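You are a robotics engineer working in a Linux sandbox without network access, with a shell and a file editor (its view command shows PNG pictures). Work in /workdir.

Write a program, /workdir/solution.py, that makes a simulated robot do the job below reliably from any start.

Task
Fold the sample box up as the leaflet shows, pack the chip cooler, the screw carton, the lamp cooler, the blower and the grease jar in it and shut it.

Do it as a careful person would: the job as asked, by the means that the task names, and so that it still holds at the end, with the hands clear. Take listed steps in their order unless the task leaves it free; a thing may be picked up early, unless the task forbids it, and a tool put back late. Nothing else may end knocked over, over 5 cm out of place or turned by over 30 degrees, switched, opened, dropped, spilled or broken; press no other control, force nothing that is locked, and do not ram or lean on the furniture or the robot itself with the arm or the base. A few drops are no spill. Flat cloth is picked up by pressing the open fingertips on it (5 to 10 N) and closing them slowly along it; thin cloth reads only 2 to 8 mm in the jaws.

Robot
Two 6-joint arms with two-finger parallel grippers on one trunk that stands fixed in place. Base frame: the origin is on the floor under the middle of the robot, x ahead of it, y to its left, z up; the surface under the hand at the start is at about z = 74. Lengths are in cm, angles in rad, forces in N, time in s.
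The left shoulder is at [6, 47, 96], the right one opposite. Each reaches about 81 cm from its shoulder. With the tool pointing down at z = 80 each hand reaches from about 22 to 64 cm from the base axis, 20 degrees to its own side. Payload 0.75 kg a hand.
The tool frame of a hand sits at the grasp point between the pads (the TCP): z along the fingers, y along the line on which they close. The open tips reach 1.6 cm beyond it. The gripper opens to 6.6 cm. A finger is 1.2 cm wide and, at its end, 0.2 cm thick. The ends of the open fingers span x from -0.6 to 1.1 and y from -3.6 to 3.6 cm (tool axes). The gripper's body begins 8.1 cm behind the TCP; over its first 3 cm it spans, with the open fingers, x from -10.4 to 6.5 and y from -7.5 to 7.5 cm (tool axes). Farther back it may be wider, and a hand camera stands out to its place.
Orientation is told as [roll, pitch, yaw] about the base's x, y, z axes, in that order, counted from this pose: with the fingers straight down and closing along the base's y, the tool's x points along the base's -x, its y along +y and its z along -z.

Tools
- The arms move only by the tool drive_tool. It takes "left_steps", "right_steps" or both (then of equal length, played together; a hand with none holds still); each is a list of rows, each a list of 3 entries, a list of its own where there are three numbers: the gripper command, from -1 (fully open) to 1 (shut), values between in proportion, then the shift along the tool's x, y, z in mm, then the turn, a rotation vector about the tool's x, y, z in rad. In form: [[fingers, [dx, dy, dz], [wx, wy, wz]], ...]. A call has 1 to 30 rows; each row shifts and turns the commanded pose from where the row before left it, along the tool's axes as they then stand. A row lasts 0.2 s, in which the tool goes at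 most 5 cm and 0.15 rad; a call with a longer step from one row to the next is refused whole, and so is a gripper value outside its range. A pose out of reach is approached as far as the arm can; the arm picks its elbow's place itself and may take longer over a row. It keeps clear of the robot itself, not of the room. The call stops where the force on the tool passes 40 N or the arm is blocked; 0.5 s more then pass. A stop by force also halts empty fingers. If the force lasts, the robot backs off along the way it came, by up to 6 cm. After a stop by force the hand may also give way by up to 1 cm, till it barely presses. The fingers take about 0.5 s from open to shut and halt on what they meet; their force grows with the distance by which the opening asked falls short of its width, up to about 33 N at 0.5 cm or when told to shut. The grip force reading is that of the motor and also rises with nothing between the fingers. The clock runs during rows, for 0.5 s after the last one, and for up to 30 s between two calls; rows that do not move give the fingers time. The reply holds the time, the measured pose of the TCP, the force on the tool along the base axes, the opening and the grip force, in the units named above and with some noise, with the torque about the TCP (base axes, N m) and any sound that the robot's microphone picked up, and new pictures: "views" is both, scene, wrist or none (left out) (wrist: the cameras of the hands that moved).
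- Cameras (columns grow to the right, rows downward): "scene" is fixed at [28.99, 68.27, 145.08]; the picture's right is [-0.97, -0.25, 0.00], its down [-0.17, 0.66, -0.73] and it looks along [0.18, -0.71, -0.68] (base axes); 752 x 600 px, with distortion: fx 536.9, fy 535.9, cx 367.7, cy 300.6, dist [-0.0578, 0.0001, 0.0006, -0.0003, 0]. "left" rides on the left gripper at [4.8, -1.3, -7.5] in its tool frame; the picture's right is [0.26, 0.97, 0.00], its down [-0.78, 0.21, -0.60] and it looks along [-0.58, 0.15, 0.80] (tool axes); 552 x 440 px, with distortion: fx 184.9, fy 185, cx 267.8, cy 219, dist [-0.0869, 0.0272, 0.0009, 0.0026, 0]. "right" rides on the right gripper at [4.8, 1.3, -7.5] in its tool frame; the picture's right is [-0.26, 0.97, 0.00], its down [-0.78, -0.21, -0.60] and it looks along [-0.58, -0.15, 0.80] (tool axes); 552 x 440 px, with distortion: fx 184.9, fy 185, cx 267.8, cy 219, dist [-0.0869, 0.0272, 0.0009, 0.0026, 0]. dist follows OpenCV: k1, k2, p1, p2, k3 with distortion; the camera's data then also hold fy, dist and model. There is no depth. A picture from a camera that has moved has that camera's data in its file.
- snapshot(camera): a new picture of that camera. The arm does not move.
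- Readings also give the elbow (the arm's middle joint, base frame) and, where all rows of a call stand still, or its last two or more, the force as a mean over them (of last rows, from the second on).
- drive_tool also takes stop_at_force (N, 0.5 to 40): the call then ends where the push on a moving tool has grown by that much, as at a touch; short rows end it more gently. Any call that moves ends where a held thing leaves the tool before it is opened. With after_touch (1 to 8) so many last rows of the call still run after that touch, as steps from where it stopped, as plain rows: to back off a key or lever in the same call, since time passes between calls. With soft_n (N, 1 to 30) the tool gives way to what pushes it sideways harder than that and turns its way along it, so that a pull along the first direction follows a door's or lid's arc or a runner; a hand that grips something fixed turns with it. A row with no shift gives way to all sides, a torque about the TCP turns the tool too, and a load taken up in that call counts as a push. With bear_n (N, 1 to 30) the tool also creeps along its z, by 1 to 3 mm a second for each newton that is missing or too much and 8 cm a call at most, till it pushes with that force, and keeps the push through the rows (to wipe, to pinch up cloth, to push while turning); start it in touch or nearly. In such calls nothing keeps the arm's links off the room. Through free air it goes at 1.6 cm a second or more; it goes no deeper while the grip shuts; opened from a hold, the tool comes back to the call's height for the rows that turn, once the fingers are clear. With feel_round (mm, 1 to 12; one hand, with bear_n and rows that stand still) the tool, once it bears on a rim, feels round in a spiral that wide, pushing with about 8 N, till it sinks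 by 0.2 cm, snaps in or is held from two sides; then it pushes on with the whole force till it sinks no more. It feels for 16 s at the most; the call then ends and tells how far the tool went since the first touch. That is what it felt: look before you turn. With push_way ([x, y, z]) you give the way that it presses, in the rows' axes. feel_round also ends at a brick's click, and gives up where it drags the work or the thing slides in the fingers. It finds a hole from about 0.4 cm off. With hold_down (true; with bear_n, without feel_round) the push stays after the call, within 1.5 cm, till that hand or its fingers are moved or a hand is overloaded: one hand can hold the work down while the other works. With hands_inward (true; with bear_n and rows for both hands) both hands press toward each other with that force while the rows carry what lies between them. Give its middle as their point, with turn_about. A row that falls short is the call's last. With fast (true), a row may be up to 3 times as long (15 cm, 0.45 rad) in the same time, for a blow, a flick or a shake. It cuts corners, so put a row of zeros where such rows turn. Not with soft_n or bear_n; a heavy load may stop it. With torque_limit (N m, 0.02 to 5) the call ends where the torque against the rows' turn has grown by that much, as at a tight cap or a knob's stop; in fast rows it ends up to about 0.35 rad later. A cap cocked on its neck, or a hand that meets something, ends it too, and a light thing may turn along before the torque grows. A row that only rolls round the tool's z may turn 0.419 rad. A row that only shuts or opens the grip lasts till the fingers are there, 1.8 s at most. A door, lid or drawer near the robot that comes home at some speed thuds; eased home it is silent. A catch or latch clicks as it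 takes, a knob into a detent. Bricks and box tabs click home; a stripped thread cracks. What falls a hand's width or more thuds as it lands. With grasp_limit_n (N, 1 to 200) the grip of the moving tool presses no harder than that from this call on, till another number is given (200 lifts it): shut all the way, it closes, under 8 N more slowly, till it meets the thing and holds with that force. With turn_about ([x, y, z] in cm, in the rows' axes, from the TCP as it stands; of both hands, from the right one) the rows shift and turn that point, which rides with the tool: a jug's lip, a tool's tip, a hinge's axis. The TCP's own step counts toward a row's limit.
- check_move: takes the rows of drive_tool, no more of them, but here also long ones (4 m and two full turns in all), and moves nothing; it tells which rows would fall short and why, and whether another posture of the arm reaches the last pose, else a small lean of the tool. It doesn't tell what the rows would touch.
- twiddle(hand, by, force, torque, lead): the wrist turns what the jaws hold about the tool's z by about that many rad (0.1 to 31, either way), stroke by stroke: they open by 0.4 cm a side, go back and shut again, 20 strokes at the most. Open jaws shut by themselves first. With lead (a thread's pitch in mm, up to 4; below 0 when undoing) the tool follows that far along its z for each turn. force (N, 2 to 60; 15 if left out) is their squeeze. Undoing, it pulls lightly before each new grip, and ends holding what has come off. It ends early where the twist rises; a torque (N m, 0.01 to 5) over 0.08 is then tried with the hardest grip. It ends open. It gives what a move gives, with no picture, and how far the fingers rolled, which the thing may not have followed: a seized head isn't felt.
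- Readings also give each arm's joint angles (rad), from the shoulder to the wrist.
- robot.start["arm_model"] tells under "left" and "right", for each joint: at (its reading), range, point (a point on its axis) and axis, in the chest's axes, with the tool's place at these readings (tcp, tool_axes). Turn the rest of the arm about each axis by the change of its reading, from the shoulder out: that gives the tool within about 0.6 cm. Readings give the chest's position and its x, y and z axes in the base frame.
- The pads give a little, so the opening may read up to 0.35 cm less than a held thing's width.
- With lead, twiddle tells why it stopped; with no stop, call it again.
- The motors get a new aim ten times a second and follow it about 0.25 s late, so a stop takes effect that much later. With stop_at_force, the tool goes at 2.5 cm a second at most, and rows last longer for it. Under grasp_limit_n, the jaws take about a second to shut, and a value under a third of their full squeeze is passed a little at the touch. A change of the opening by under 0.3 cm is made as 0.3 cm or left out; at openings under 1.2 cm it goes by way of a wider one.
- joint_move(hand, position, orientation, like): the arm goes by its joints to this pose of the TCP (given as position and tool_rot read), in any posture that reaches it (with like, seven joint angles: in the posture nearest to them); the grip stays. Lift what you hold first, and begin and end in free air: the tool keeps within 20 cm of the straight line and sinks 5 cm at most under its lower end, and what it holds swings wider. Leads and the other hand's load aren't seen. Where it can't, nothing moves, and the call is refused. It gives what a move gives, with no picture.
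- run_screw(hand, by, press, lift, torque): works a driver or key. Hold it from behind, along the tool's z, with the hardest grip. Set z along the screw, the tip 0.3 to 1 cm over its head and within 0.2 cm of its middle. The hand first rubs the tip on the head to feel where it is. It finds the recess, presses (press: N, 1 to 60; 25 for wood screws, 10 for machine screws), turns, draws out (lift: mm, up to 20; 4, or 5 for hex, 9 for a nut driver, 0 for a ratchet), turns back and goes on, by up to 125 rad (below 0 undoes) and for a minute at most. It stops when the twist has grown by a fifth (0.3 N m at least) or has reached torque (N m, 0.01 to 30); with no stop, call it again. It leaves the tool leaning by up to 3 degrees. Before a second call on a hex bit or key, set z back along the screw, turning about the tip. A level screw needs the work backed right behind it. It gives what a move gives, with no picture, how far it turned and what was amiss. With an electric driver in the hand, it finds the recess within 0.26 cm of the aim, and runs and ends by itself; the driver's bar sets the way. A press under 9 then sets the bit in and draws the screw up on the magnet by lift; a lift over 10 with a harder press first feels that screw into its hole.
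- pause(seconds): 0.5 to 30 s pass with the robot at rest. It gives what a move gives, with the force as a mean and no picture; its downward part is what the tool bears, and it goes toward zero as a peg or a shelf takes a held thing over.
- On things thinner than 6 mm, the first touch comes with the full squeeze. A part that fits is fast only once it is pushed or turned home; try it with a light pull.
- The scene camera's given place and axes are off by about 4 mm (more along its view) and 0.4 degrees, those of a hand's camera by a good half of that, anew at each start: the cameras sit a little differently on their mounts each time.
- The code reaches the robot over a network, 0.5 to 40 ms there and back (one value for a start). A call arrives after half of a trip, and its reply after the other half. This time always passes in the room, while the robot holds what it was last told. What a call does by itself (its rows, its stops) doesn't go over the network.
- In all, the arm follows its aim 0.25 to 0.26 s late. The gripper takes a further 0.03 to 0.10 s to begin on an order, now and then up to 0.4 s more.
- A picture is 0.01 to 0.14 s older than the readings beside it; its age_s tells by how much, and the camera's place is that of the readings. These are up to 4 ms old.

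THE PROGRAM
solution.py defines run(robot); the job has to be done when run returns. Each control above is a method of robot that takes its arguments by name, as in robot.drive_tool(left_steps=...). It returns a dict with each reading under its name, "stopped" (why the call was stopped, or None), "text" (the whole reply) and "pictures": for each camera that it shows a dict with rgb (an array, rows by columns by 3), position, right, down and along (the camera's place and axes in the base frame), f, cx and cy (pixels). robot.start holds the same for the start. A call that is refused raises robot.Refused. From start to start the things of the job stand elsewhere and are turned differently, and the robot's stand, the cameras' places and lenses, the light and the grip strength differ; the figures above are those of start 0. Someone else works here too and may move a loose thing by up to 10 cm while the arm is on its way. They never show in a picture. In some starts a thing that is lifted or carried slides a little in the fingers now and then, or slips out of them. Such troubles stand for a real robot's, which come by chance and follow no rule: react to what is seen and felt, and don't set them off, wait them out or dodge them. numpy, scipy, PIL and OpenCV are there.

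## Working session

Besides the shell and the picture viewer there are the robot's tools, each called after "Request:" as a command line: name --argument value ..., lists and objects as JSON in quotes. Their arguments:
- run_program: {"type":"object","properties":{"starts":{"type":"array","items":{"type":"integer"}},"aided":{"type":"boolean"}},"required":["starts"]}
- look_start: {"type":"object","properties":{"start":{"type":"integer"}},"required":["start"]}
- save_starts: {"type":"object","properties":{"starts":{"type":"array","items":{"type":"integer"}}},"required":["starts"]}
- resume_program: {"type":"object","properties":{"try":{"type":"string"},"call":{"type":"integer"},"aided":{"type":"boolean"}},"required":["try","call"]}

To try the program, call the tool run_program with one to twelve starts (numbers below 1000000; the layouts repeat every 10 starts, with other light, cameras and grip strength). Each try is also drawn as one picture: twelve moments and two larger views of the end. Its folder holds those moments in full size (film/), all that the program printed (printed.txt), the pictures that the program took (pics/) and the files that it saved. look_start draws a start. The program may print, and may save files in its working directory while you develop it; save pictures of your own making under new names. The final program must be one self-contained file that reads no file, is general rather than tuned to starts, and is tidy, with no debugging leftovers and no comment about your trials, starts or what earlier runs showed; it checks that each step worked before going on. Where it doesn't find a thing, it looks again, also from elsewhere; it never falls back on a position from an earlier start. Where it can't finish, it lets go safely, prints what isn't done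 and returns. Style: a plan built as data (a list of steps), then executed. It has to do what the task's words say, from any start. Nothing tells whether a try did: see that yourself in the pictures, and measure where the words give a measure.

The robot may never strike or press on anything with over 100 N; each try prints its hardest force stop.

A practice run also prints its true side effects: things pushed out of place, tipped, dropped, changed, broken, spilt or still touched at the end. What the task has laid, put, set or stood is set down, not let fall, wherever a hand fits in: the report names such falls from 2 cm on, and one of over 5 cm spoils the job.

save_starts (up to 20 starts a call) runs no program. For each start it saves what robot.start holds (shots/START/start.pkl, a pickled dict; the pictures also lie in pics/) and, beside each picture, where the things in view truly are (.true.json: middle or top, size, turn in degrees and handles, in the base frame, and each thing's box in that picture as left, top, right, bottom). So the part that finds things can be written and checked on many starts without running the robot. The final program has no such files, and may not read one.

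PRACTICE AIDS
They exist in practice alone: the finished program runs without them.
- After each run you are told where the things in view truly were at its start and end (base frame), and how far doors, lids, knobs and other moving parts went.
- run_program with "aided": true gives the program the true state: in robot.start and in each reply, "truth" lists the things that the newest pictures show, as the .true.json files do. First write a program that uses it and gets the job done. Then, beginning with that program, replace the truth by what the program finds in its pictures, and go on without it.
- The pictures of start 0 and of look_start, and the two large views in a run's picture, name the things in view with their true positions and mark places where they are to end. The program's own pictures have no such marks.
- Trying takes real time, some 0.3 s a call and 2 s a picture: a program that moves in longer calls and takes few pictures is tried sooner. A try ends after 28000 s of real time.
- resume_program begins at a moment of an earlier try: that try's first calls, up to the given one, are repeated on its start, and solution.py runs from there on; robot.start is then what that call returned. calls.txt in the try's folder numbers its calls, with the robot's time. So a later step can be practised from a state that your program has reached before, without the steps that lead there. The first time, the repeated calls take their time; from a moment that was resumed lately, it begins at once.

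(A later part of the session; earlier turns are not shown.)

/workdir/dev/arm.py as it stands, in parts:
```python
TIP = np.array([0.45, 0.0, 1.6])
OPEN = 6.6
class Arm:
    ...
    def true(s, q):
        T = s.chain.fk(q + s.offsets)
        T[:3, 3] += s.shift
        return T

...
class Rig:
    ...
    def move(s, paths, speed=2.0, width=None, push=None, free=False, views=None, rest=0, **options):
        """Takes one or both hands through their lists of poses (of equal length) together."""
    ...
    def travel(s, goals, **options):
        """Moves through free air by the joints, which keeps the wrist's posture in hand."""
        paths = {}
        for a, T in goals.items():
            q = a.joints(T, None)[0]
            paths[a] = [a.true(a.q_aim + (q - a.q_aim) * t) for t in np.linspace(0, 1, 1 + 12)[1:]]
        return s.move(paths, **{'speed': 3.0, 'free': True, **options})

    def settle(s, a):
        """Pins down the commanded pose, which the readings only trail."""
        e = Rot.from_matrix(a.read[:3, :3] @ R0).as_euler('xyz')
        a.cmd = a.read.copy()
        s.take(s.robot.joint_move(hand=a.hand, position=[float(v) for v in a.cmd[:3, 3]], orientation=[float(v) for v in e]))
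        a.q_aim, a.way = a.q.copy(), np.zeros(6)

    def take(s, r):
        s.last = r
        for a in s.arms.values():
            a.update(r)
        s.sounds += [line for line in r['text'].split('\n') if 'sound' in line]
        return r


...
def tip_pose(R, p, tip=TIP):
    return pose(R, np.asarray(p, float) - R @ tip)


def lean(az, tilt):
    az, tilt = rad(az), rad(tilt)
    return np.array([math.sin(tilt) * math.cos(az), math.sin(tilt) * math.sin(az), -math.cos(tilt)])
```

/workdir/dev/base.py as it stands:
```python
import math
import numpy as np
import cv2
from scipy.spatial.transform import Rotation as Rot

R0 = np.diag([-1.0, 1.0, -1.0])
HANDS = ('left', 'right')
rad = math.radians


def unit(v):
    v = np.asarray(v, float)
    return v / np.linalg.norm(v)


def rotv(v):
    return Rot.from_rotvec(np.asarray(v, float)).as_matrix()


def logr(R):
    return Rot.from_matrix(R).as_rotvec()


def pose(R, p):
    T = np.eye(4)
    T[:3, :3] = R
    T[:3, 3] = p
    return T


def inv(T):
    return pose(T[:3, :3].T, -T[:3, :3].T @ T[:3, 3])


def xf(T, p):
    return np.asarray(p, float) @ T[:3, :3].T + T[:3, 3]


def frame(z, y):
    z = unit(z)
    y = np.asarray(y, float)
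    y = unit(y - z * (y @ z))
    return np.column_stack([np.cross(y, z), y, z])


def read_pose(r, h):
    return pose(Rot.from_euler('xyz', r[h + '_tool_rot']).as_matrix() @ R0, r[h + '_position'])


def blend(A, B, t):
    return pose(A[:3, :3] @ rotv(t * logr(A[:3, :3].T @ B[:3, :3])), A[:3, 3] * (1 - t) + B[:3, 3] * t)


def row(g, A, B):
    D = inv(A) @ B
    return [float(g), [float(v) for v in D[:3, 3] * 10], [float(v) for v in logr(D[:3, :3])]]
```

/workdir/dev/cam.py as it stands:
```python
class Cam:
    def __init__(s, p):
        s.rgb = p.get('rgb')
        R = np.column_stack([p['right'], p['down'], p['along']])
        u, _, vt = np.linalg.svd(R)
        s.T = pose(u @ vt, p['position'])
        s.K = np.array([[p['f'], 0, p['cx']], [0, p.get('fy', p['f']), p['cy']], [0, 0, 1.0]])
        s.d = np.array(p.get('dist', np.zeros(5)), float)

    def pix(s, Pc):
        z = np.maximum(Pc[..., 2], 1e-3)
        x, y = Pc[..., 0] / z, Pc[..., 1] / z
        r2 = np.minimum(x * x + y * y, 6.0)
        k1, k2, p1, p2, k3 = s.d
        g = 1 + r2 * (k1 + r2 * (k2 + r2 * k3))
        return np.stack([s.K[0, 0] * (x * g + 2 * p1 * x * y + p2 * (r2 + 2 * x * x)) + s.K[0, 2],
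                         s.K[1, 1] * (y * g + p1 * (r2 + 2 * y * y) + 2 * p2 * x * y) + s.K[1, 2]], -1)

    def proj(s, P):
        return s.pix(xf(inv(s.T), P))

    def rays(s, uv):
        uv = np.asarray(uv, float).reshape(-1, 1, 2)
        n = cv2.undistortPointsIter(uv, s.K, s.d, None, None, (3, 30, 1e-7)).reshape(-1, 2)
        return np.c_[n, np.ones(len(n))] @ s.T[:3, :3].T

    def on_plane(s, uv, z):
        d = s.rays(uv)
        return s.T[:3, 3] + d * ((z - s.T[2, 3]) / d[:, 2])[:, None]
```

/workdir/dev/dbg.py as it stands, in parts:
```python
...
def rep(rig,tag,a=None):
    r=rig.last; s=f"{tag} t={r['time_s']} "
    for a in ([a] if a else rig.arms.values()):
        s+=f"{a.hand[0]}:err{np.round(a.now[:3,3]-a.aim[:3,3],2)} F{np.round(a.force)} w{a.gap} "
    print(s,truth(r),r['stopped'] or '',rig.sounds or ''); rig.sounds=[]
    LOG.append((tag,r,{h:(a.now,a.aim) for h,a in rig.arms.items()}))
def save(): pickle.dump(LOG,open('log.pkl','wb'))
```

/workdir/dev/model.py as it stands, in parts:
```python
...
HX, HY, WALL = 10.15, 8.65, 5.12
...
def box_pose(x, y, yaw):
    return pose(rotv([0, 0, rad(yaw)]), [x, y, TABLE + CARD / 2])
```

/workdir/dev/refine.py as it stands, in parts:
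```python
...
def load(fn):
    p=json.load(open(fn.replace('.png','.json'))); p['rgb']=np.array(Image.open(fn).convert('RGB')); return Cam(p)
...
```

```bash
cd /workdir; cat dev/arm.py dev/dbg.py dev/e6.py; cat dev/refine.py
```

```text
TIP = np.array([0.45, 0.0, 1.6])
OPEN = 6.6


class Arm:
    """One arm: follows paths given for its true pose, allowing for sag, friction and calibration."""
    SAG = np.array([0, 5.1, 2.4, 2.4, 2.8, 0]) * 1e-3
    DRAG = np.array([2.7, 6.8, 2.5, 4.0, 3.5, 3.0]) * 1e-3
    STIFF = np.array([45.0, 250, 220, 10, 37, 10])
    LOAD_DRAG = np.array([0, 2.7, 2.8, 0, 2.0, 0]) * 1e-3

    def __init__(s, start, hand):
        s.hand, s.chain = hand, Chain(start, hand)
        s.side = 1 if s.chain.S[1] > 0 else -1
        s.offsets, s.shift = np.zeros(6), np.zeros(3)
        s.width, s.push = OPEN, np.zeros(3)
        s.bias = np.zeros((2, 6))
        s.update(start)
        s.cmd, s.q_aim, s.way = s.read.copy(), s.q.copy(), np.zeros(6)

    def update(s, r):
        s.read = read_pose(r, s.hand)
        s.q = s.chain.ik(s.read, s.chain.read(r[s.hand + '_joint angles']))[0]
        s.gap, s.force = r[s.hand + '_grip_width'], np.array(r[s.hand + '_force'])

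    def true(s, q):
        T = s.chain.fk(q + s.offsets)
        T[:3, 3] += s.shift
        return T

    def joints(s, T, near):
        q, over = s.chain.ik(pose(T[:3, :3], T[:3, 3] - s.shift), near)
        return q - s.offsets, over

    @property
    def now(s):
        return s.true(s.q)

    @property
    def aim(s):
        return s.true(s.q_aim)

    def weight(s, q):
        E, W, T, A = s.chain.links(q)
        u, f, z = (E - s.chain.S) / s.chain.L[0], (W - E) / s.chain.L[1], T[:3, 2] - 0.4 * T[:3, 0]
        arms = np.array([z, 3.7 * u + 2.1 * f + z, 2.1 * f + z, z, z, z])
        return np.sum(A * np.cross(arms, [0, 0, -1.0]), 1)

    def lag(s, q, way):
        g = s.weight(q)
        learnt = s.bias[0] * (1 + way) / 2 + s.bias[1] * (1 - way) / 2
        return s.SAG * g - way * (s.DRAG + s.LOAD_DRAG * np.abs(g)) + learnt

    def give(s, q, F):
        """How far the joints give under a force at the fingertips."""
        J = s.chain.jacobian(q)
        return (J[:3].T @ F + J[3:].T @ np.cross(s.chain.fk(q)[:3, :3] @ TIP, F)) / 100 / s.STIFF

    def rows(s, poses, widths, pushes):
        out, at = [], s.q_aim
        for T, w, F in zip(poses, widths, pushes):
            q, _ = s.joints(T, s.q_aim)
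            moved = np.abs(q - at) > 0.0015
            s.way = np.where(moved, np.sign(q - at), s.way)
            at = np.where(moved, q, at)
            C = s.chain.fk(q - s.lag(q, s.way) + s.give(q, F))
            out.append((1 - 2 * w / OPEN, C))
            s.q_aim, s.width, s.push = q, w, F
        return out

    def learn(s):
        miss = np.clip(s.q - s.q_aim, -0.012, 0.012)
        s.bias[0] += 0.15 * miss * (s.way > 0) * [1, 1, 1, 0, 1, 0]
        s.bias[1] += 0.15 * miss * (s.way < 0) * [1, 1, 1, 0, 1, 0]


def span(A, B, speed):
    """Rows needed from A to B at this speed (cm a row)."""
    D = inv(A) @ B
    return max(np.linalg.norm(D[:3, 3]) / speed, np.linalg.norm(logr(D[:3, :3])) / min(0.11, 0.08 * speed))


class Rig:
    def __init__(s, robot):
        s.robot, s.last = robot, robot.start
        s.arms = {h: Arm(robot.start, h) for h in HANDS}
        s.left, s.right = s.arms['left'], s.arms['right']
        s.sounds = []

    def move(s, paths, speed=2.0, width=None, push=None, free=False, views=None, rest=0, **options):
        """Takes one or both hands through their lists of poses (of equal length) together."""
        paths = {a: [a.aim] + list(p if isinstance(p, list) else [p]) for a, p in paths.items()}
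        dense = {a: [] for a in paths}
        for k in range(len(next(iter(paths.values()))) - 1):
            n = max(1, math.ceil(max(span(p[k], p[k + 1], speed) for p in paths.values()) - 1e-6))
            for a, p in paths.items():
                dense[a] += [blend(p[k], p[k + 1], (i + 1) / n) for i in range(n)]
        goals = {}
        for a, P in dense.items():
            w = width.get(a, a.width) if isinstance(width, dict) else a.width if width is None else width
            w = np.interp(np.linspace(0, 1, len(P)), np.linspace(0, 1, np.size(w)), np.atleast_1d(w))
            F = np.linspace(a.push, (push or {}).get(a, a.push), len(P) + 1)[1:]
            goals[a] = a.rows(P + P[-1:] * rest, list(w) + [w[-1]] * rest, list(F) + [F[-1]] * rest)
        steps, ends = {a: [] for a in goals}, {a: [a.cmd] for a in goals}
        for k in range(len(next(iter(goals.values())))):
            D = [inv(ends[a][-1]) @ g[k][1] for a, g in goals.items()]
            n = max(1, math.ceil(max(max(np.linalg.norm(d[:3, 3]) / 4.9, np.linalg.norm(logr(d[:3, :3])) / 0.147) for d in D)))
            for a, g in goals.items():
                A = ends[a][-1]
                for i in range(n):
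                    B = blend(A, g[k][1], (i + 1) / n)
                    steps[a].append(row(g[k][0], ends[a][-1], B))
                    ends[a].append(B)
        total = len(next(iter(steps.values())))
        for i in range(0, total, 30):
            call = {a.hand + '_steps': rows[i:i + 30] for a, rows in steps.items()}
            if views and i + 30 >= total:
                call['views'] = views
            r = s.take(s.robot.drive_tool(**call, **options))
            if r['stopped']:
                for a in paths:
                    a.cmd, a.q_aim, a.way = a.read.copy(), a.q.copy(), np.zeros(6)
                return r
            for a in paths:
                a.cmd = ends[a][min(i + 30, total)]
                short = [v for k, v in r.items() if k.startswith(a.hand + ' hand out of reach')]
                if short:
                    print('SHORT', short)
                    s.settle(a)
                    return r
        if free:
            for a in paths:
                a.learn()
        return r

    def travel(s, goals, **options):
        """Moves through free air by the joints, which keeps the wrist's posture in hand."""
        paths = {}
        for a, T in goals.items():
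            q = a.joints(T, None)[0]
            paths[a] = [a.true(a.q_aim + (q - a.q_aim) * t) for t in np.linspace(0, 1, 1 + 12)[1:]]
        return s.move(paths, **{'speed': 3.0, 'free': True, **options})

    def settle(s, a):
        """Pins down the commanded pose, which the readings only trail."""
        e = Rot.from_matrix(a.read[:3, :3] @ R0).as_euler('xyz')
        a.cmd = a.read.copy()
        s.take(s.robot.joint_move(hand=a.hand, position=[float(v) for v in a.cmd[:3, 3]], orientation=[float(v) for v in e]))
        a.q_aim, a.way = a.q.copy(), np.zeros(6)

    def take(s, r):
        s.last = r
        for a in s.arms.values():
            a.update(r)
        s.sounds += [line for line in r['text'].split('\n') if 'sound' in line]
        return r


def hand_axes(z, y, arm, at):
    """Tool axes with the fingers along z, closing along y or -y, whichever the wrist takes more easily."""
    options = [frame(z, y), frame(z, -np.asarray(y, float))]
    return min(options, key=lambda R: abs(arm.chain.ik(pose(R, at))[0][5]))


def tip_pose(R, p, tip=TIP):
    return pose(R, np.asarray(p, float) - R @ tip)


def lean(az, tilt):
    az, tilt = rad(az), rad(tilt)
    return np.array([math.sin(tilt) * math.cos(az), math.sin(tilt) * math.sin(az), -math.cos(tilt)])
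import pickle
LOG=[]
def truth(r,keys=None):
    t={x['name'].replace('sample box ','').replace(' ','_'):x for x in r.get('truth',[])}
    b=t.get('sample_box')
    s=(f"box{b['centre']} yaw{b['yaw']} tilt{b['tilt']} " if b else '')+' '.join(f"{k}={v['now']:.0f}" for k,v in t.items() if 'now' in v and (abs(v['now'])>.6 or (keys and k in keys)))
    return s
def rep(rig,tag,a=None):
    r=rig.last; s=f"{tag} t={r['time_s']} "
    for a in ([a] if a else rig.arms.values()):
        s+=f"{a.hand[0]}:err{np.round(a.now[:3,3]-a.aim[:3,3],2)} F{np.round(a.force)} w{a.gap} "
    print(s,truth(r),r['stopped'] or '',rig.sounds or ''); rig.sounds=[]
    LOG.append((tag,r,{h:(a.now,a.aim) for h,a in rig.arms.items()}))
def save(): pickle.dump(LOG,open('log.pkl','wb'))
def run(robot):
    rig=Rig(robot); L,R=rig.left,rig.right
    rig.settle(L); rig.settle(R)
    L.shift=np.array([.3,.55,-.3]); R.shift=np.array([.55,-.25,-.3])
    B=box_pose(41.3,3.5,4); Rb=B[:3,:3]
    def P(a,p,z,y,tip=TIP):
        w=xf(B,p); return tip_pose(Rb@frame(z,y),w,tip)
    hold=lambda z,y=-1:P(L,[0,y,z],lean(-70,30),[1,.36,0])
    zf=lean(90,42); g=lambda y,z:P(R,[0,y,z],zf,[0,1,0],np.array([.45,-3.4,1.6]))
    rig.travel({R:g(-20.5,12),L:hold(12)},width={R:OPEN,L:0})
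    rig.move({L:hold(1.5)},free=True)
    rig.move({L:hold(0)},speed=.5); rig.move({L:hold(0)},push={L:[0,0,-12]}); rep(rig,'hold',L)
    rig.move({R:g(-20.5,1.5)},free=True); rep(rig,'over',R); print(L.q,R.q)
    for z in (.6,.3,0,-.3):
        rig.move({R:g(-20.5,z)},speed=.4); rep(rig,'down',R)
    for y in (-19.5,-18.7,-17.9,-17,-16):
        rig.move({R:g(y,-.3)},speed=.4,views='both'); rep(rig,f'y{y}',R)
    for y,z in [(-16,.1),(-16,.5),(-15.5,1)]:
        rig.move({R:g(y,z)},speed=.4,views='both'); rep(rig,f'z{z}',R)
    save()
for f in ['base','cam','model']: exec(open(f+'.py').read())
import pickle,json,glob
from scipy.optimize import least_squares
from scipy.ndimage import map_coordinates
from PIL import Image
def load(fn):
    p=json.load(open(fn.replace('.png','.json'))); p['rgb']=np.array(Image.open(fn).convert('RGB')); return Cam(p)
def white(rgb):
    f=rgb.astype(float); return f.min(2)
E=EDGES[EDGES[:,5]<0]
P=np.c_[E[:,1:3],np.full(len(E),CARD/2)]; N=np.c_[E[:,3:5],np.zeros(len(E))]
def fit(c,B,free):
    W=cv2.GaussianBlur(white(c.rgb),(0,0),0.7); T0=c.T.copy()
    f=c.rgb.astype(float); green=(f[...,1]-f[...,0])/(f[...,1]+10)
    for rng in [20,12,8,5,3,2]:
        Pw=xf(B,P); Pc=xf(inv(c.T),Pw); uv=c.pix(Pc); Tn=np.c_[-N[:,1],N[:,0],N[:,2]]
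        t=c.proj(xf(B,P+.05*Tn))-uv; n=np.c_[t[:,1],-t[:,0]]; n/=np.linalg.norm(n,axis=1)[:,None]+1e-9
        n*=np.sign(np.sum(n*(c.proj(xf(B,P+.05*N))-uv),1))[:,None]
        s=np.arange(-rng-2,rng+2.1,.5); S=uv[:,None]+s[None,:,None]*n[:,None]
        pr=map_coordinates(W,[S[...,1],S[...,0]],order=1,mode='nearest'); gr=map_coordinates(green,[S[...,1],S[...,0]],order=1,mode='nearest')
        g=(pr[:,2:-6]-pr[:,6:-2])*(gr[:,8:]>0.2); k=g.argmax(1); a=np.arange(len(k))
        kk=np.clip(k,1,g.shape[1]-2); g=(pr[:,2:-6]-pr[:,6:-2]); d=(g[a,kk+1]-g[a,kk-1])/(2*(2*g[a,kk]-g[a,kk+1]-g[a,kk-1])+1e-9)
        off=s[4:-4][kk]+.5*np.clip(d,-1,1)
        ok=(g[a,k]>35)&(gr[:,8:][a,k]>.2)&(Pc[:,2]>2)&(uv[:,0]>5)&(uv[:,1]>5)&(uv[:,0]<W.shape[1]-5)&(uv[:,1]<W.shape[0]-5)&(np.hypot(Pc[:,0],Pc[:,1])<2.3*Pc[:,2])
        tgt=uv+off[:,None]*n; T1=c.T.copy()
        def res(x):
            T=T1@pose(rotv(x[:3]),x[3:]); D=inv(T0)@T
            return np.r_[np.sum((c.pix(xf(inv(T),Pw[ok]))-tgt[ok])*n[ok],1),logr(D[:3,:3])*10,D[:3,3]*.5]
        o=least_squares(res,np.zeros(6),loss='cauchy',f_scale=max(.5,rng/5)); c.T=T1@pose(rotv(o.x[:3]),o.x[3:])
    return T0,ok.sum(),np.median(abs(o.fun))
if __name__=='__main__':
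  S=40
  xs=np.arange(-17,17,1/S); ys=np.arange(36,-21,-1/S)
  G=np.stack(list(np.meshgrid(xs,ys))+[np.full((len(ys),len(xs)),CARD/2)],-1)
  acc=np.zeros(G.shape[:2]); wsum=acc.copy()+1e-9
  jobs=[(fn,(41.3,3.5,4)) for fn in sorted(glob.glob('../runs/004_start0/pics/0[012]*_[lr]*.png'))]
  for i in range(20):
    b=json.load(open(f'../shots/{i}/pics/000_scene.true.json'))['things'][0]
    jobs+=[(f'../shots/{i}/pics/000_{c}.png',(*b['centre'][:2],b['yaw'])) for c in ['scene','left']]
  for fn,bp in jobs:
    c=load(fn); B=box_pose(*bp); T0,n,e=fit(c,B,6)
    D=c.T@inv(T0)
    if 'scene' not in fn:
        sg=-1 if 'left' in fn else 1
        tcp_c=np.array([[.26*-sg,.97,0],[-.78,-.21*sg,-.6],[-.58,-.15*sg,.8]])@-np.array([4.8,1.3*sg,-7.5])
        print(fn[-22:],n,round(e,2),'tcp err',np.round(xf(c.T,tcp_c)-xf(T0,tcp_c),2),'rot(world)',np.round(np.degrees(logr(D[:3,:3])),1))
    if e<.35 and n>80:
        Pc=xf(inv(c.T)@B,G); uv=c.pix(Pc).astype(np.float32); im=cv2.remap(c.rgb,uv[...,0],uv[...,1],cv2.INTER_LINEAR).astype(float)
        mx=im.max(2); green=(im[...,1]-im[...,0])/(im[...,1]+10)
        w=((mx>100)|(green>.25))*(Pc[...,2]>2)*(np.hypot(Pc[...,0],Pc[...,1])<2*Pc[...,2])*(c.K[0,0]/np.linalg.norm(Pc,axis=2))**4
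        acc+=w*im.min(2); wsum+=w
  im=np.clip(acc/wsum,0,255).astype(np.uint8); im=cv2.cvtColor(im,cv2.COLOR_GRAY2BGR)
  for O in OUTLINES+[np.array(SLOT),np.array(mirrored(SLOT))]: cv2.polylines(im,[np.int32(np.c_[(O[:,0]+17)*S,(36-O[:,1])*S]*16)],True,(0,0,255),1,cv2.LINE_AA,4)
  cv2.imwrite('/tmp/tpl.png',im); np.save('/tmp/tpl.npy',acc/wsum)
  cv2.imwrite('/tmp/a.png',np.hstack([im[:1140,680:],im[1140:,680:]]))
```

View /workdir/start0/pics/000_scene.png

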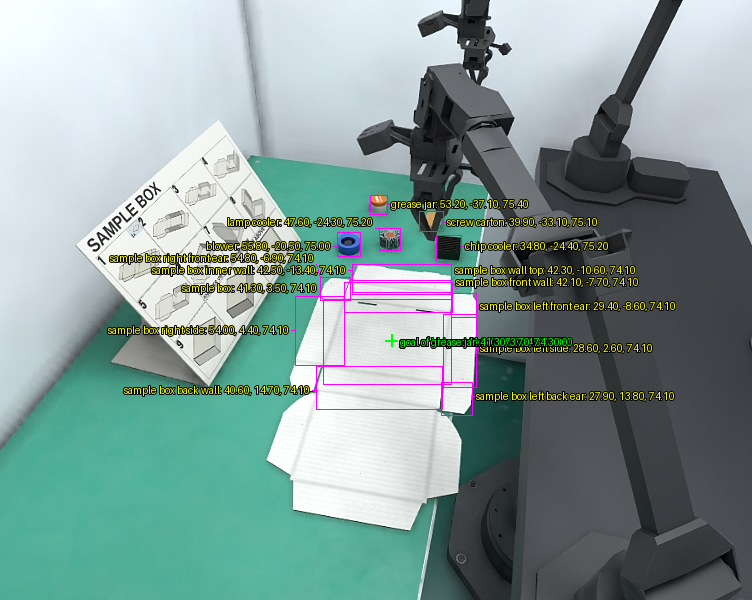

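```bash
cd /workdir; ls runs/012_start0 runs/012_start0/pics; cat runs/012_start0/printed.txt; cat dev/mont.py; cat shots/0/pics/000_scene.true.json | head -c 3000
```

```text
runs/012_start0:
calls.txt
film
film.png
log.pkl
pics
printed.txt
solution.py

runs/012_start0/pics:
000_left.json
000_left.png
000_right.json
000_right.png
000_scene.json
000_scene.png
014_right.json
014_right.png
014_scene.json
014_scene.png
015_right.json
015_right.png
015_scene.json
015_scene.png
016_right.json
016_right.png
016_scene.json
016_scene.png
017_right.json
017_right.png
017_scene.json
017_scene.png
018_right.json
018_right.png
018_scene.json
018_scene.png
019_right.json
019_right.png
019_scene.json
019_scene.png
020_right.json
020_right.png
020_scene.json
020_scene.png
021_right.json
021_right.png
021_scene.json
021_scene.png
hold t=8.9 l:err[ 0.24 -0.17  0.5 ] F[ 5. -5. 14.] w0.0  box[41.4, 3.5, 74.1] yaw4.0 tilt0   
over t=10.7 r:err[-0.12  0.13  0.11] F[-11.  -6.   5.] w6.6  box[41.4, 3.5, 74.1] yaw4.0 tilt0   
[-0.85742272  0.75268895  1.54903231 -0.41160285  0.35500437  0.66680271] [ 0.46055952  0.61601859  1.81223337  1.12340367  0.7598835  -0.48831886]
down t=12.0 r:err[0.03 0.17 0.01] F[-7. -5.  4.] w6.6  box[41.4, 3.5, 74.1] yaw4.0 tilt0   
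down t=12.7 r:err[-0.02  0.11  0.01] F[-8. -5.  5.] w6.6  box[41.4, 3.5, 74.1] yaw4.0 tilt0   
down t=13.4 r:err[-0.02  0.09 -0.03] F[-10.  -6.   6.] w6.6  box[41.4, 3.5, 74.1] yaw4.0 tilt0   
down t=14.1 r:err[-0.03  0.11 -0.01] F[-8. -6.  6.] w6.6  box[41.4, 3.5, 74.1] yaw4.0 tilt0   
y-19.5 t=15.2 r:err[-0.02 -0.05 -0.01] F[-10.  -6.   5.] w6.6  box[41.4, 3.5, 74.1] yaw4.0 tilt0   
y-18.7 t=16.2 r:err[ 0.01 -0.1   0.05] F[-10.  -8.   6.] w6.6  box[41.4, 3.5, 74.1] yaw4.0 tilt0   
y-17.9 t=17.1 r:err[ 0.16 -0.21  0.05] F[-9. -9.  8.] w6.6  box[41.4, 3.5, 74.1] yaw4.0 tilt0   
y-17 t=18.2 r:err[ 0.17 -0.27  0.05] F[-10.  -9.   7.] w6.6  box[41.4, 3.5, 74.1] yaw4.0 tilt0   
y-16 t=19.4 r:err[ 0.21 -0.3   0.07] F[-10.  -8.   8.] w6.6  box[41.4, 3.5, 74.1] yaw4.0 tilt0   
z0.1 t=20.1 r:err[-0.07 -0.05  0.02] F[-2. -1. -7.] w6.6  box[41.4, 3.5, 74.1] yaw4.0 tilt0   
z0.5 t=20.8 r:err[-0.   -0.01  0.1 ] F[ 0. -1. -8.] w6.6  box[41.4, 3.5, 74.1] yaw4.0 tilt0   
z1 t=21.8 r:err[-0.06 -0.08  0.11] F[-2. -2. -7.] w6.6  box[41.4, 3.5, 74.1] yaw4.0 tilt0   
import sys,glob
from PIL import Image,ImageDraw
def mont(files,out,cols=3,w=552):
    ims=[Image.open(f).convert('RGB') for f in files]
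    h=int(w*0.8)
    rows=(len(ims)+cols-1)//cols
    m=Image.new('RGB',(w*cols,h*rows))
    for j,(im,f) in enumerate(zip(ims,files)):
        im=im.resize((w,h),Image.LANCZOS); ImageDraw.Draw(im).text((4,4),f.split('/')[-1],fill=(255,255,0))
        m.paste(im,((j%cols)*w,(j//cols)*h))
    m.save(out)
if __name__=='__main__':
    mont(sys.argv[4:],sys.argv[1],int(sys.argv[2]),int(sys.argv[3]))
{"time_s": 0.0, "things": [{"name": "sample box", "centre": [41.3, 3.5, 74.1], "size": [20.3, 17.3, 0.3], "yaw": 4.0, "tilt": 0, "foot_top_z": [74.0, 74.3], "box": [323, 299, 451, 384]}, {"name": "chip cooler", "centre": [34.8, -24.4, 75.2], "size": [5.0, 5.0, 2.5], "yaw": -83.0, "tilt": 0, "foot_top_z": [74.0, 76.5], "box": [436, 235, 461, 261]}, {"name": "sample box inside", "top": [41.3, 3.7, 74.3], "size": [17.6, 13.6], "yaw": 4.0}, {"name": "screw carton", "centre": [39.9, -33.1, 75.1], "size": [5.5, 3.6, 2.2], "yaw": -101.0, "tilt": 0, "foot_top_z": [74.0, 76.2], "box": [419, 211, 443, 231]}, {"name": "lamp cooler", "centre": [47.6, -24.3, 75.2], "size": [4.6, 4.6, 2.4], "yaw": -84.0, "tilt": 0, "foot_top_z": [74.0, 76.4], "box": [379, 228, 400, 250]}, {"name": "blower", "centre": [55.8, -20.5, 75.0], "size": [5.1, 5.0, 2.0], "yaw": -103.0, "tilt": 0, "foot_top_z": [74.0, 76.0], "box": [337, 232, 360, 256]}, {"name": "grease jar", "centre": [53.2, -37.1, 75.4], "size": [3.8, 3.8, 2.8], "yaw": -64.0, "tilt": 0, "foot_top_z": [74.0, 76.8], "box": [370, 195, 387, 214]}, {"name": "sample box left side", "centre": [28.6, 2.6, 74.1], "moves": "turns", "axis": [-0.07, 1.0, 0.0], "pivot": [31.2, 2.8, 74.1], "now": 0.0, "shut_open": [90.0, 0.0], "box": [443, 314, 476, 387]}, {"name": "sample box front wall", "centre": [42.1, -7.7, 74.1], "moves": "turns", "axis": [-1.0, -0.07, 0.0],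 "pivot": [41.9, -5.1, 74.1], "now": -0.0, "shut_open": [90.0, 0.0], "box": [344, 282, 452, 312]}, {"name": "sample box left front ear", "centre": [29.4, -8.6, 74.1], "handles": [[30.6, -10.8, 74.1]], "moves": "turns", "axis": [-1.0, -0.07, 0.0], "pivot": [29.2, -5.7, 74.1], "now": -0.0, "shut_open": [90.0, 0.0], "box": [451, 293, 476, 317]}, {"name": "sample box back wall", "centre": [40.6, 14.7, 74.1], "moves": "turns", "axis": [1.0, 0.07, 0.0], "pivot": [40.7, 12.1, 74.1], "now": -0.0, "shut_open": [90.0, 0.0], "box": [316, 366, 442, 409]}, {"name": "sample box left back ear", "centre": [27.9, 13.8, 74.1], "handles": [[28.8, 16.0, 74.1]], "moves": "turns", "axis": [1.0, 0.07, 0.0], "pivot": [28.0, 10.9, 74.1], "now": 0.0, "shut_open": [90.0, 0.0], "box": [441, 382, 472, 415]}, {"name": "sample box wall top", "centre": [42.3, -10.6, 74.1], "moves": "turns", "axis": [-1.0, -0.07, 0.0], "pivot": [42.3, -10.2, 74.1], "now": -0.0, "shut_open": [90.0, 0.0], "box": [352, 280, 451, 294]}, {"name": "sample box inner wall", "centre": [42.5, -13.4, 74.1], "handles": [[42.6, -15.1, 74.1]], "moves": "turns", "axis": [-1.0, -0.07, 0.0], "pivot": [42.3, -10.9, 74.1], "now": -0.0, "shut_open": [90.0, 0.0], "box": [352, 264, 451, 292]}, {"name": "sample box right side", "centre": [54.0, 4.4, 74.1], "moves": "turns", "axis": [0.07, -1.0, 0.0], "pivot": [51.5, 4.2, 74.1], "now": 0.0, "shut_open": [90.0, 0.0], "box": [295, 296, 344, 365]}, {"name": "sample box right front ear", "centre": [54.8, -6.9, 74.1], "handles": [[54.5, -9.1, 74.1]], "moves": "turns", "axis": [-1.0, -0.07, 0.0], "pi
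```

```bash
cd /workdir; python3 dev/mont.py /tmp/m.png 2 752 runs/012_start0/pics/014_right.png runs/012_start0/pics/014_scene.png runs/012_start0/pics/018_right.png runs/012_start0/pics/018_scene.png; python3 -c "
import json
for t in json.load(open('shots/0/pics/000_scene.true.json'))['things']: print(t['name'],t.get('handles'))
"
```

```text
sample box None
chip cooler None
sample box inside None
screw carton None
lamp cooler None
blower None
grease jar None
sample box left side None
sample box front wall None
sample box left front ear [[30.6, -10.8, 74.1]]
sample box back wall None
sample box left back ear [[28.8, 16.0, 74.1]]
sample box wall top None
sample box inner wall [[42.6, -15.1, 74.1]]
sample box right side None
sample box right front ear [[54.5, -9.1, 74.1]]
```

View /tmp/m.png

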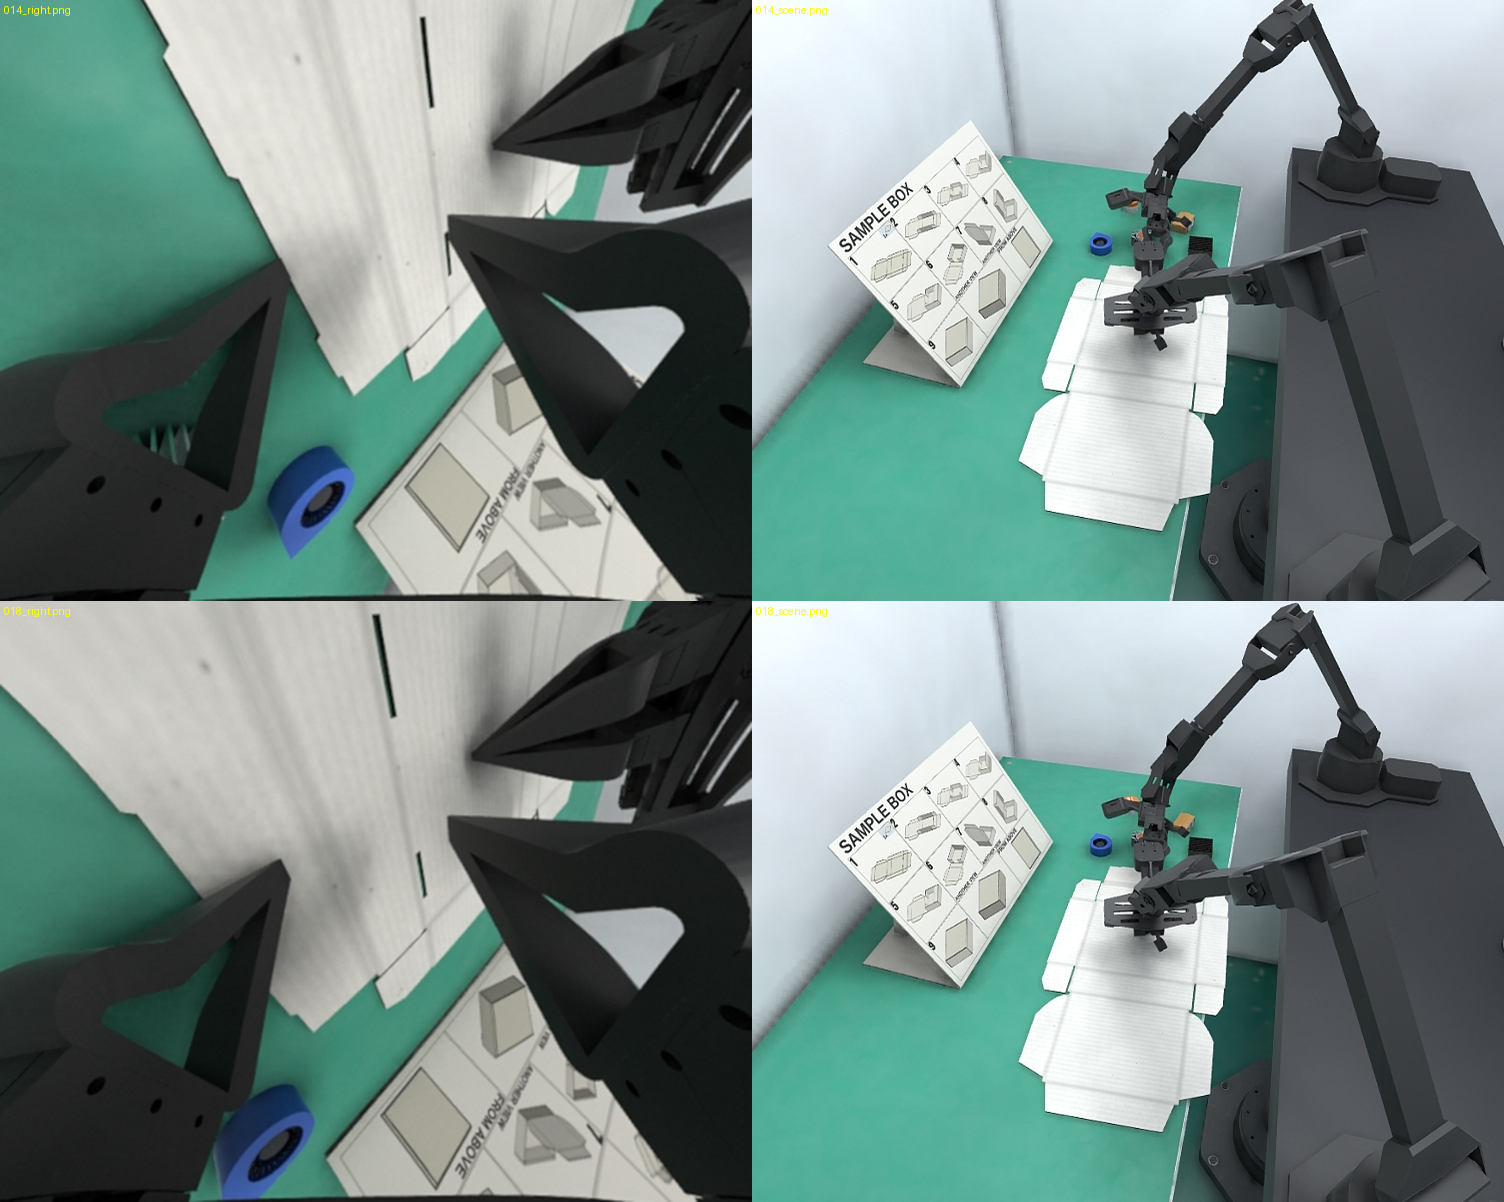

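```bash
cd /workdir/dev; cat > e7.py <<'EOF'
def run(robot):
    rig=Rig(robot); L,R=rig.left,rig.right
    rig.settle(L); rig.settle(R)
    L.shift=np.array([.3,.55,-.3]); R.shift=np.array([.55,-.25,0])
    B=box_pose(41.3,3.5,4); Rb=B[:3,:3]
    def P(a,p,z,y,tip=TIP):
        w=xf(B,p); return tip_pose(Rb@frame(z,y),w,tip)
    hold=lambda z,y=-1:P(L,[0,y,z],lean(-70,30),[1,.36,0])
    zf=lean(90,35); g=lambda y,z:P(R,[0,y,z],zf,[0,1,0],np.array([.45,-3.4,1.6]))
    rig.travel({R:g(-20.5,12),L:hold(12,3)},width={R:OPEN,L:0})
    rig.move({L:hold(1.5,3)},free=True)
    rig.move({L:hold(0,3)},speed=.5); rig.move({L:hold(0,3)},push={L:[0,0,-12]}); rep(rig,'hold',L)
    rig.move({R:g(-20.5,1.5)},free=True); rep(rig,'over',R); print(L.q,R.q)
    for z in (.3,0,-.3,-.6,-.9,-1.2):
        rig.move({R:g(-20.5,z)},speed=.4); rep(rig,f'down{z}',R)
    for y in (-19.8,-19.4,-19,-18.6,-18.2):
        rig.move({R:g(y,-1.2)},speed=.4,views='wrist'); rep(rig,f'y{y}',R)
    for y,z in [(-18.2,-.6),(-18.2,0),(-18,.5),(-17.5,1),(-17,0),(-16,-.5)]:
        rig.move({R:g(y,z)},speed=.4,views='both'); rep(rig,f'y{y} z{z}',R)
    save()
EOF
cat > mk.sh <<'EOF'
#!/bin/bash
cd /workdir/dev; cat base.py kin.py cam.py model.py arm.py dbg.py "$@" > ../solution.py
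EOF
chmod +x mk.sh; ./mk.sh e7.py
```

```text
(no output)
```

Request:
run_program --starts '[0]' --aided true

```text
start 0: the program ran to its end; ended at 26 s after 24 calls; force stops 1, the hardest at 40 N; side effects: sample box inner is still touched; picture: runs/013_start0/film.png
truly, at the start (base frame, cm): sample box middle [41.3, 3.5, 74.1], turned 4.0 degrees; chip cooler middle [34.8, -24.4, 75.2], turned -83.0 degrees; sample box inside top [41.3, 3.7, 74.3], turned 4.0 degrees; screw carton middle [39.9, -33.1, 75.1], turned -101.0 degrees; lamp cooler middle [47.6, -24.3, 75.2], turned -84.0 degrees; blower middle [55.8, -20.5, 75.0], turned -103.0 degrees; grease jar middle [53.2, -37.1, 75.4], turned -64.0 degrees; sample box left side middle [28.6, 2.6, 74.1], turned to 0.0 degrees (shut 90.0, open 0.0); sample box front wall middle [42.1, -7.7, 74.1], turned to -0.0 degrees (shut 90.0, open 0.0); sample box left front ear middle [29.4, -8.6, 74.1], turned to -0.0 degrees (shut 90.0, open 0.0); sample box back wall middle [40.6, 14.7, 74.1], turned to -0.0 degrees (shut 90.0, open 0.0); sample box left back ear middle [27.9, 13.8, 74.1], turned to 0.0 degrees (shut 90.0, open 0.0); sample box wall top middle [42.3, -10.6, 74.1], turned to -0.0 degrees (shut 90.0, open 0.0); sample box inner wall middle [42.5, -13.4, 74.1], turned to -0.0 degrees (shut 90.0, open 0.0); sample box right side middle [54.0, 4.4, 74.1], turned to 0.0 degrees (shut 90.0, open 0.0); sample box right front ear middle [54.8, -6.9, 74.1], turned to -0.0 degrees (shut 90.0, open 0.0)
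truly, at the end (base frame, cm): sample box middle [41.4, 4.7, 74.1], turned 6.0 degrees; chip cooler middle [34.8, -24.4, 75.2], turned -83.0 degrees; sample box inside top [41.4, 4.9, 74.3], turned 6.0 degrees; screw carton middle [39.9, -33.1, 75.1], turned -101.0 degrees; lamp cooler middle [47.6, -24.3, 75.2], turned -84.0 degrees; blower middle [55.8, -20.5, 75.0], turned -103.0 degrees; grease jar middle [53.2, -37.1, 75.4], turned -64.0 degrees; sample box inner wall middle [43.1, -12.1, 74.2], turned to -0.0 degrees (shut 90.0, open 0.0); sample box wall top middle [42.8, -9.3, 74.2], turned to -0.1 degrees (shut 90.0, open 0.0); sample box front wall middle [42.5, -6.4, 74.2], turned to 0.1 degrees (shut 90.0, open 0.0); sample box back wall middle [40.3, 15.9, 74.1], turned to 0.0 degrees (shut 90.0, open 0.0); sample box left side middle [28.8, 3.5, 74.2], turned to 0.1 degrees (shut 90.0, open 0.0); sample box right side middle [54.1, 6.0, 74.2], turned to 0.0 degrees (shut 90.0, open 0.0); sample box right front ear middle [55.2, -5.2, 74.2], turned to 0.0 degrees (shut 90.0, open 0.0); sample box left front ear middle [29.9, -7.7, 74.2], turned to 0.0 degrees (shut 90.0, open 0.0); sample box left back ear middle [27.7, 14.6, 74.2], turned to 0.0 degrees (shut 90.0, open 0.0)
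truly, parts that move: sample box left side turns from 90 (shut) to 0 (open) degrees: 0 at the start, 0 to 0.1 on the way, 0.1 at the end; sample box front wall turns from 90 (shut) to 0 (open) degrees: -0 at the start, -0 to 1.6 on the way, 0.1 at the end; sample box left front ear turns from 90 (shut) to 0 (open) degrees: -0 at the start, -0 to -0 on the way, 0 at the end; sample box back wall turns from 90 (shut) to 0 (open) degrees: -0 at the start, -0 to -0 on the way, 0 at the end; sample box left back ear turns from 90 (shut) to 0 (open) degrees: 0 at the start, 0 to 0 on the way, 0 at the end; sample box wall top turns from 90 (shut) to 0 (open) degrees: -0 at the start, -0.1 to 0.8 on the way, -0.1 at the end; sample box inner wall turns from 90 (shut) to 0 (open) degrees: -0 at the start, -0 to 0.6 on the way, -0 at the end; sample box right side turns from 90 (shut) to 0 (open) degrees: 0 at the start, 0 to 0 on the way, 0 at the end
hold t=9.3 l:err[ 0.3  -0.19  0.43] F[ 5. -3. 12.] w0.0  box[41.4, 3.5, 74.1] yaw4.0 tilt0   
over t=11.0 r:err[-0.01  0.06  0.12] F[4. 1. 4.] w6.6  box[41.4, 3.5, 74.1] yaw4.0 tilt0   
[-0.80123196  0.6819336   1.70669947 -0.61465513  0.29505951  0.92104431] [ 0.51059262  0.61013701  1.77140991  0.92403653  0.70303672 -0.2730407 ]
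down0.3 t=12.1 r:err[-0.08  0.07 -0.06] F[-11.  -7.   5.] w6.6  box[41.4, 3.5, 74.1] yaw4.0 tilt0   
down0 t=12.8 r:err[-0.09  0.09 -0.1 ] F[-9. -6.  5.] w6.6  box[41.3, 3.5, 74.1] yaw4.0 tilt0   
down-0.3 t=13.5 r:err[-0.02  0.13  0.1 ] F[-9. -6.  9.] w6.6  box[41.3, 3.5, 74.1] yaw4.0 tilt0   
down-0.6 t=14.2 r:err[0.02 0.2  0.38] F[-7. -7. 10.] w6.56  box[41.3, 3.5, 74.1] yaw4.0 tilt0   
down-0.9 t=14.9 r:err[0.07 0.23 0.67] F[-12. -12.  16.] w6.56  box[41.3, 3.5, 74.1] yaw4.0 tilt0   
down-1.2 t=15.7 r:err[0.14 0.26 1.  ] F[-13. -12.  21.] w6.56  box[41.3, 3.5, 74.1] yaw4.0 tilt0   
y-19.8 t=16.6 r:err[ 0.31 -0.35  0.99] F[-18. -19.  24.] w6.56  box[41.3, 3.5, 74.1] yaw4.0 tilt0   
y-19.4 t=17.3 r:err[ 0.58 -0.44  0.99] F[-16. -20.  23.] w6.56  box[41.3, 3.5, 74.1] yaw4.0 tilt0   
y-19 t=18.0 r:err[ 0.76 -0.56  0.98] F[-15. -19.  23.] w6.56  box[41.3, 3.5, 74.1] yaw4.0 tilt0   
y-18.6 t=18.7 r:err[ 1.04 -0.75  1.  ] F[-11. -21.  21.] w6.6  box[41.3, 3.5, 74.1] yaw4.0 tilt0   
y-18.2 t=19.5 r:err[ 1.12 -1.1   1.  ] F[-15. -24.  24.] w6.6  box[41.3, 3.6, 74.1] yaw4.0 tilt0   
y-18.2 z-0.6 t=20.4 r:err[ 1.07 -1.06  0.41] F[14. -3. -4.] w6.6  box[41.3, 3.6, 74.1] yaw4.0 tilt0   
y-18.2 z0 t=21.3 r:err[ 0.72 -1.05 -0.19] F[13. -1. -9.] w6.6  box[41.3, 3.6, 74.1] yaw4.0 tilt0   
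y-18 z0.5 t=22.2 r:err[ 0.65 -1.24 -0.51] F[ -1. -12.  -8.] w6.6  box[41.3, 3.6, 74.1] yaw4.0 tilt0 front_wall=1  
y-17.5 z1 t=23.2 r:err[ 0.72 -1.69 -0.77] F[ -4. -15.  -8.] w6.6  box[41.3, 3.6, 74.1] yaw4.0 tilt0 wall_top=1 front_wall=2  
y-17 z0 t=24.3 r:err[ 0.93 -1.8  -0.24] F[-12. -26.  14.] w6.6  box[41.3, 4.0, 74.1] yaw4.0 tilt0   
y-16 z-0.5 t=25.7 r:err[0. 0. 0.] F[-2. -0.  1.] w6.6  box[41.4, 4.7, 74.1] yaw6.0 tilt0  stopped in row 3 (right hand): the force on the tool passed its limit at 40 N (the readings are from after the stop); the commanded pose is now the measured one
```

```bash
cd /workdir/dev; cat > e8.py <<'EOF'
def run(robot):
    rig=Rig(robot); L,R=rig.left,rig.right
    rig.settle(L); rig.settle(R)
    L.shift=np.array([.3,.55,-.3]); R.shift=np.array([.55,-.25,0.2])
    B=box_pose(41.3,3.5,4); Rb=B[:3,:3]
    def P(a,p,z,y,tip=TIP):
        w=xf(B,p); return tip_pose(Rb@frame(z,y),w,tip)
    hold=lambda z,y=-1:P(L,[0,y,z],lean(-70,35),[1,.36,0])
    zf=lean(90,35); g=lambda y,z:P(R,[0,y,z],zf,[0,1,0],np.array([.45,-3.4,1.6]))
    rig.travel({R:g(-20.5,12),L:hold(12,6)},width={R:OPEN,L:0})
    rig.move({L:hold(1.5,6)},free=True)
    rig.move({L:hold(0,6)},speed=.5); rig.move({L:hold(0,6)},push={L:[0,0,-15]}); rep(rig,'hold',L)
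    rig.move({R:g(-20.5,1.5)},free=True); rep(rig,'over',R); print(L.q,R.q)
    rig.move({R:g(-20.5,-.2)},speed=.4); rep(rig,f'down',R)
    rig.move({R:g(-19.4,-.2)},speed=.4); rep(rig,f'in',R)
    F=lambda a,f=3:Rb@np.array([0,math.cos(rad(a)),-math.sin(rad(a))])*f
    rig.move({R:g(-19.3,-.2)},speed=.4,push={R:F(0)}); rep(rig,f'push',R)
    for a in (3,6,10,15,20,30,40,50,60,70,80,90):
        r=10.6 if a<35 else 10.6-(a-30)*.1
        rig.move({R:g(-HY-r*math.cos(rad(a)),r*math.sin(rad(a)))},speed=.6,push={R:F(a,3 if a<35 else 0)},views='wrist' if a in(10,30,60,90) else None); rep(rig,f'a{a}',R)
    rig.move({R:g(-22,8)},speed=1,views='both'); rep(rig,'back',R)
    rig.take(robot.pause(seconds=3)); rep(rig,'pause',R)
    rig.take(robot.pause(seconds=20)); rep(rig,'pause',R)
    save()
EOF
./mk.sh e8.py
```

```text
(no output)
```

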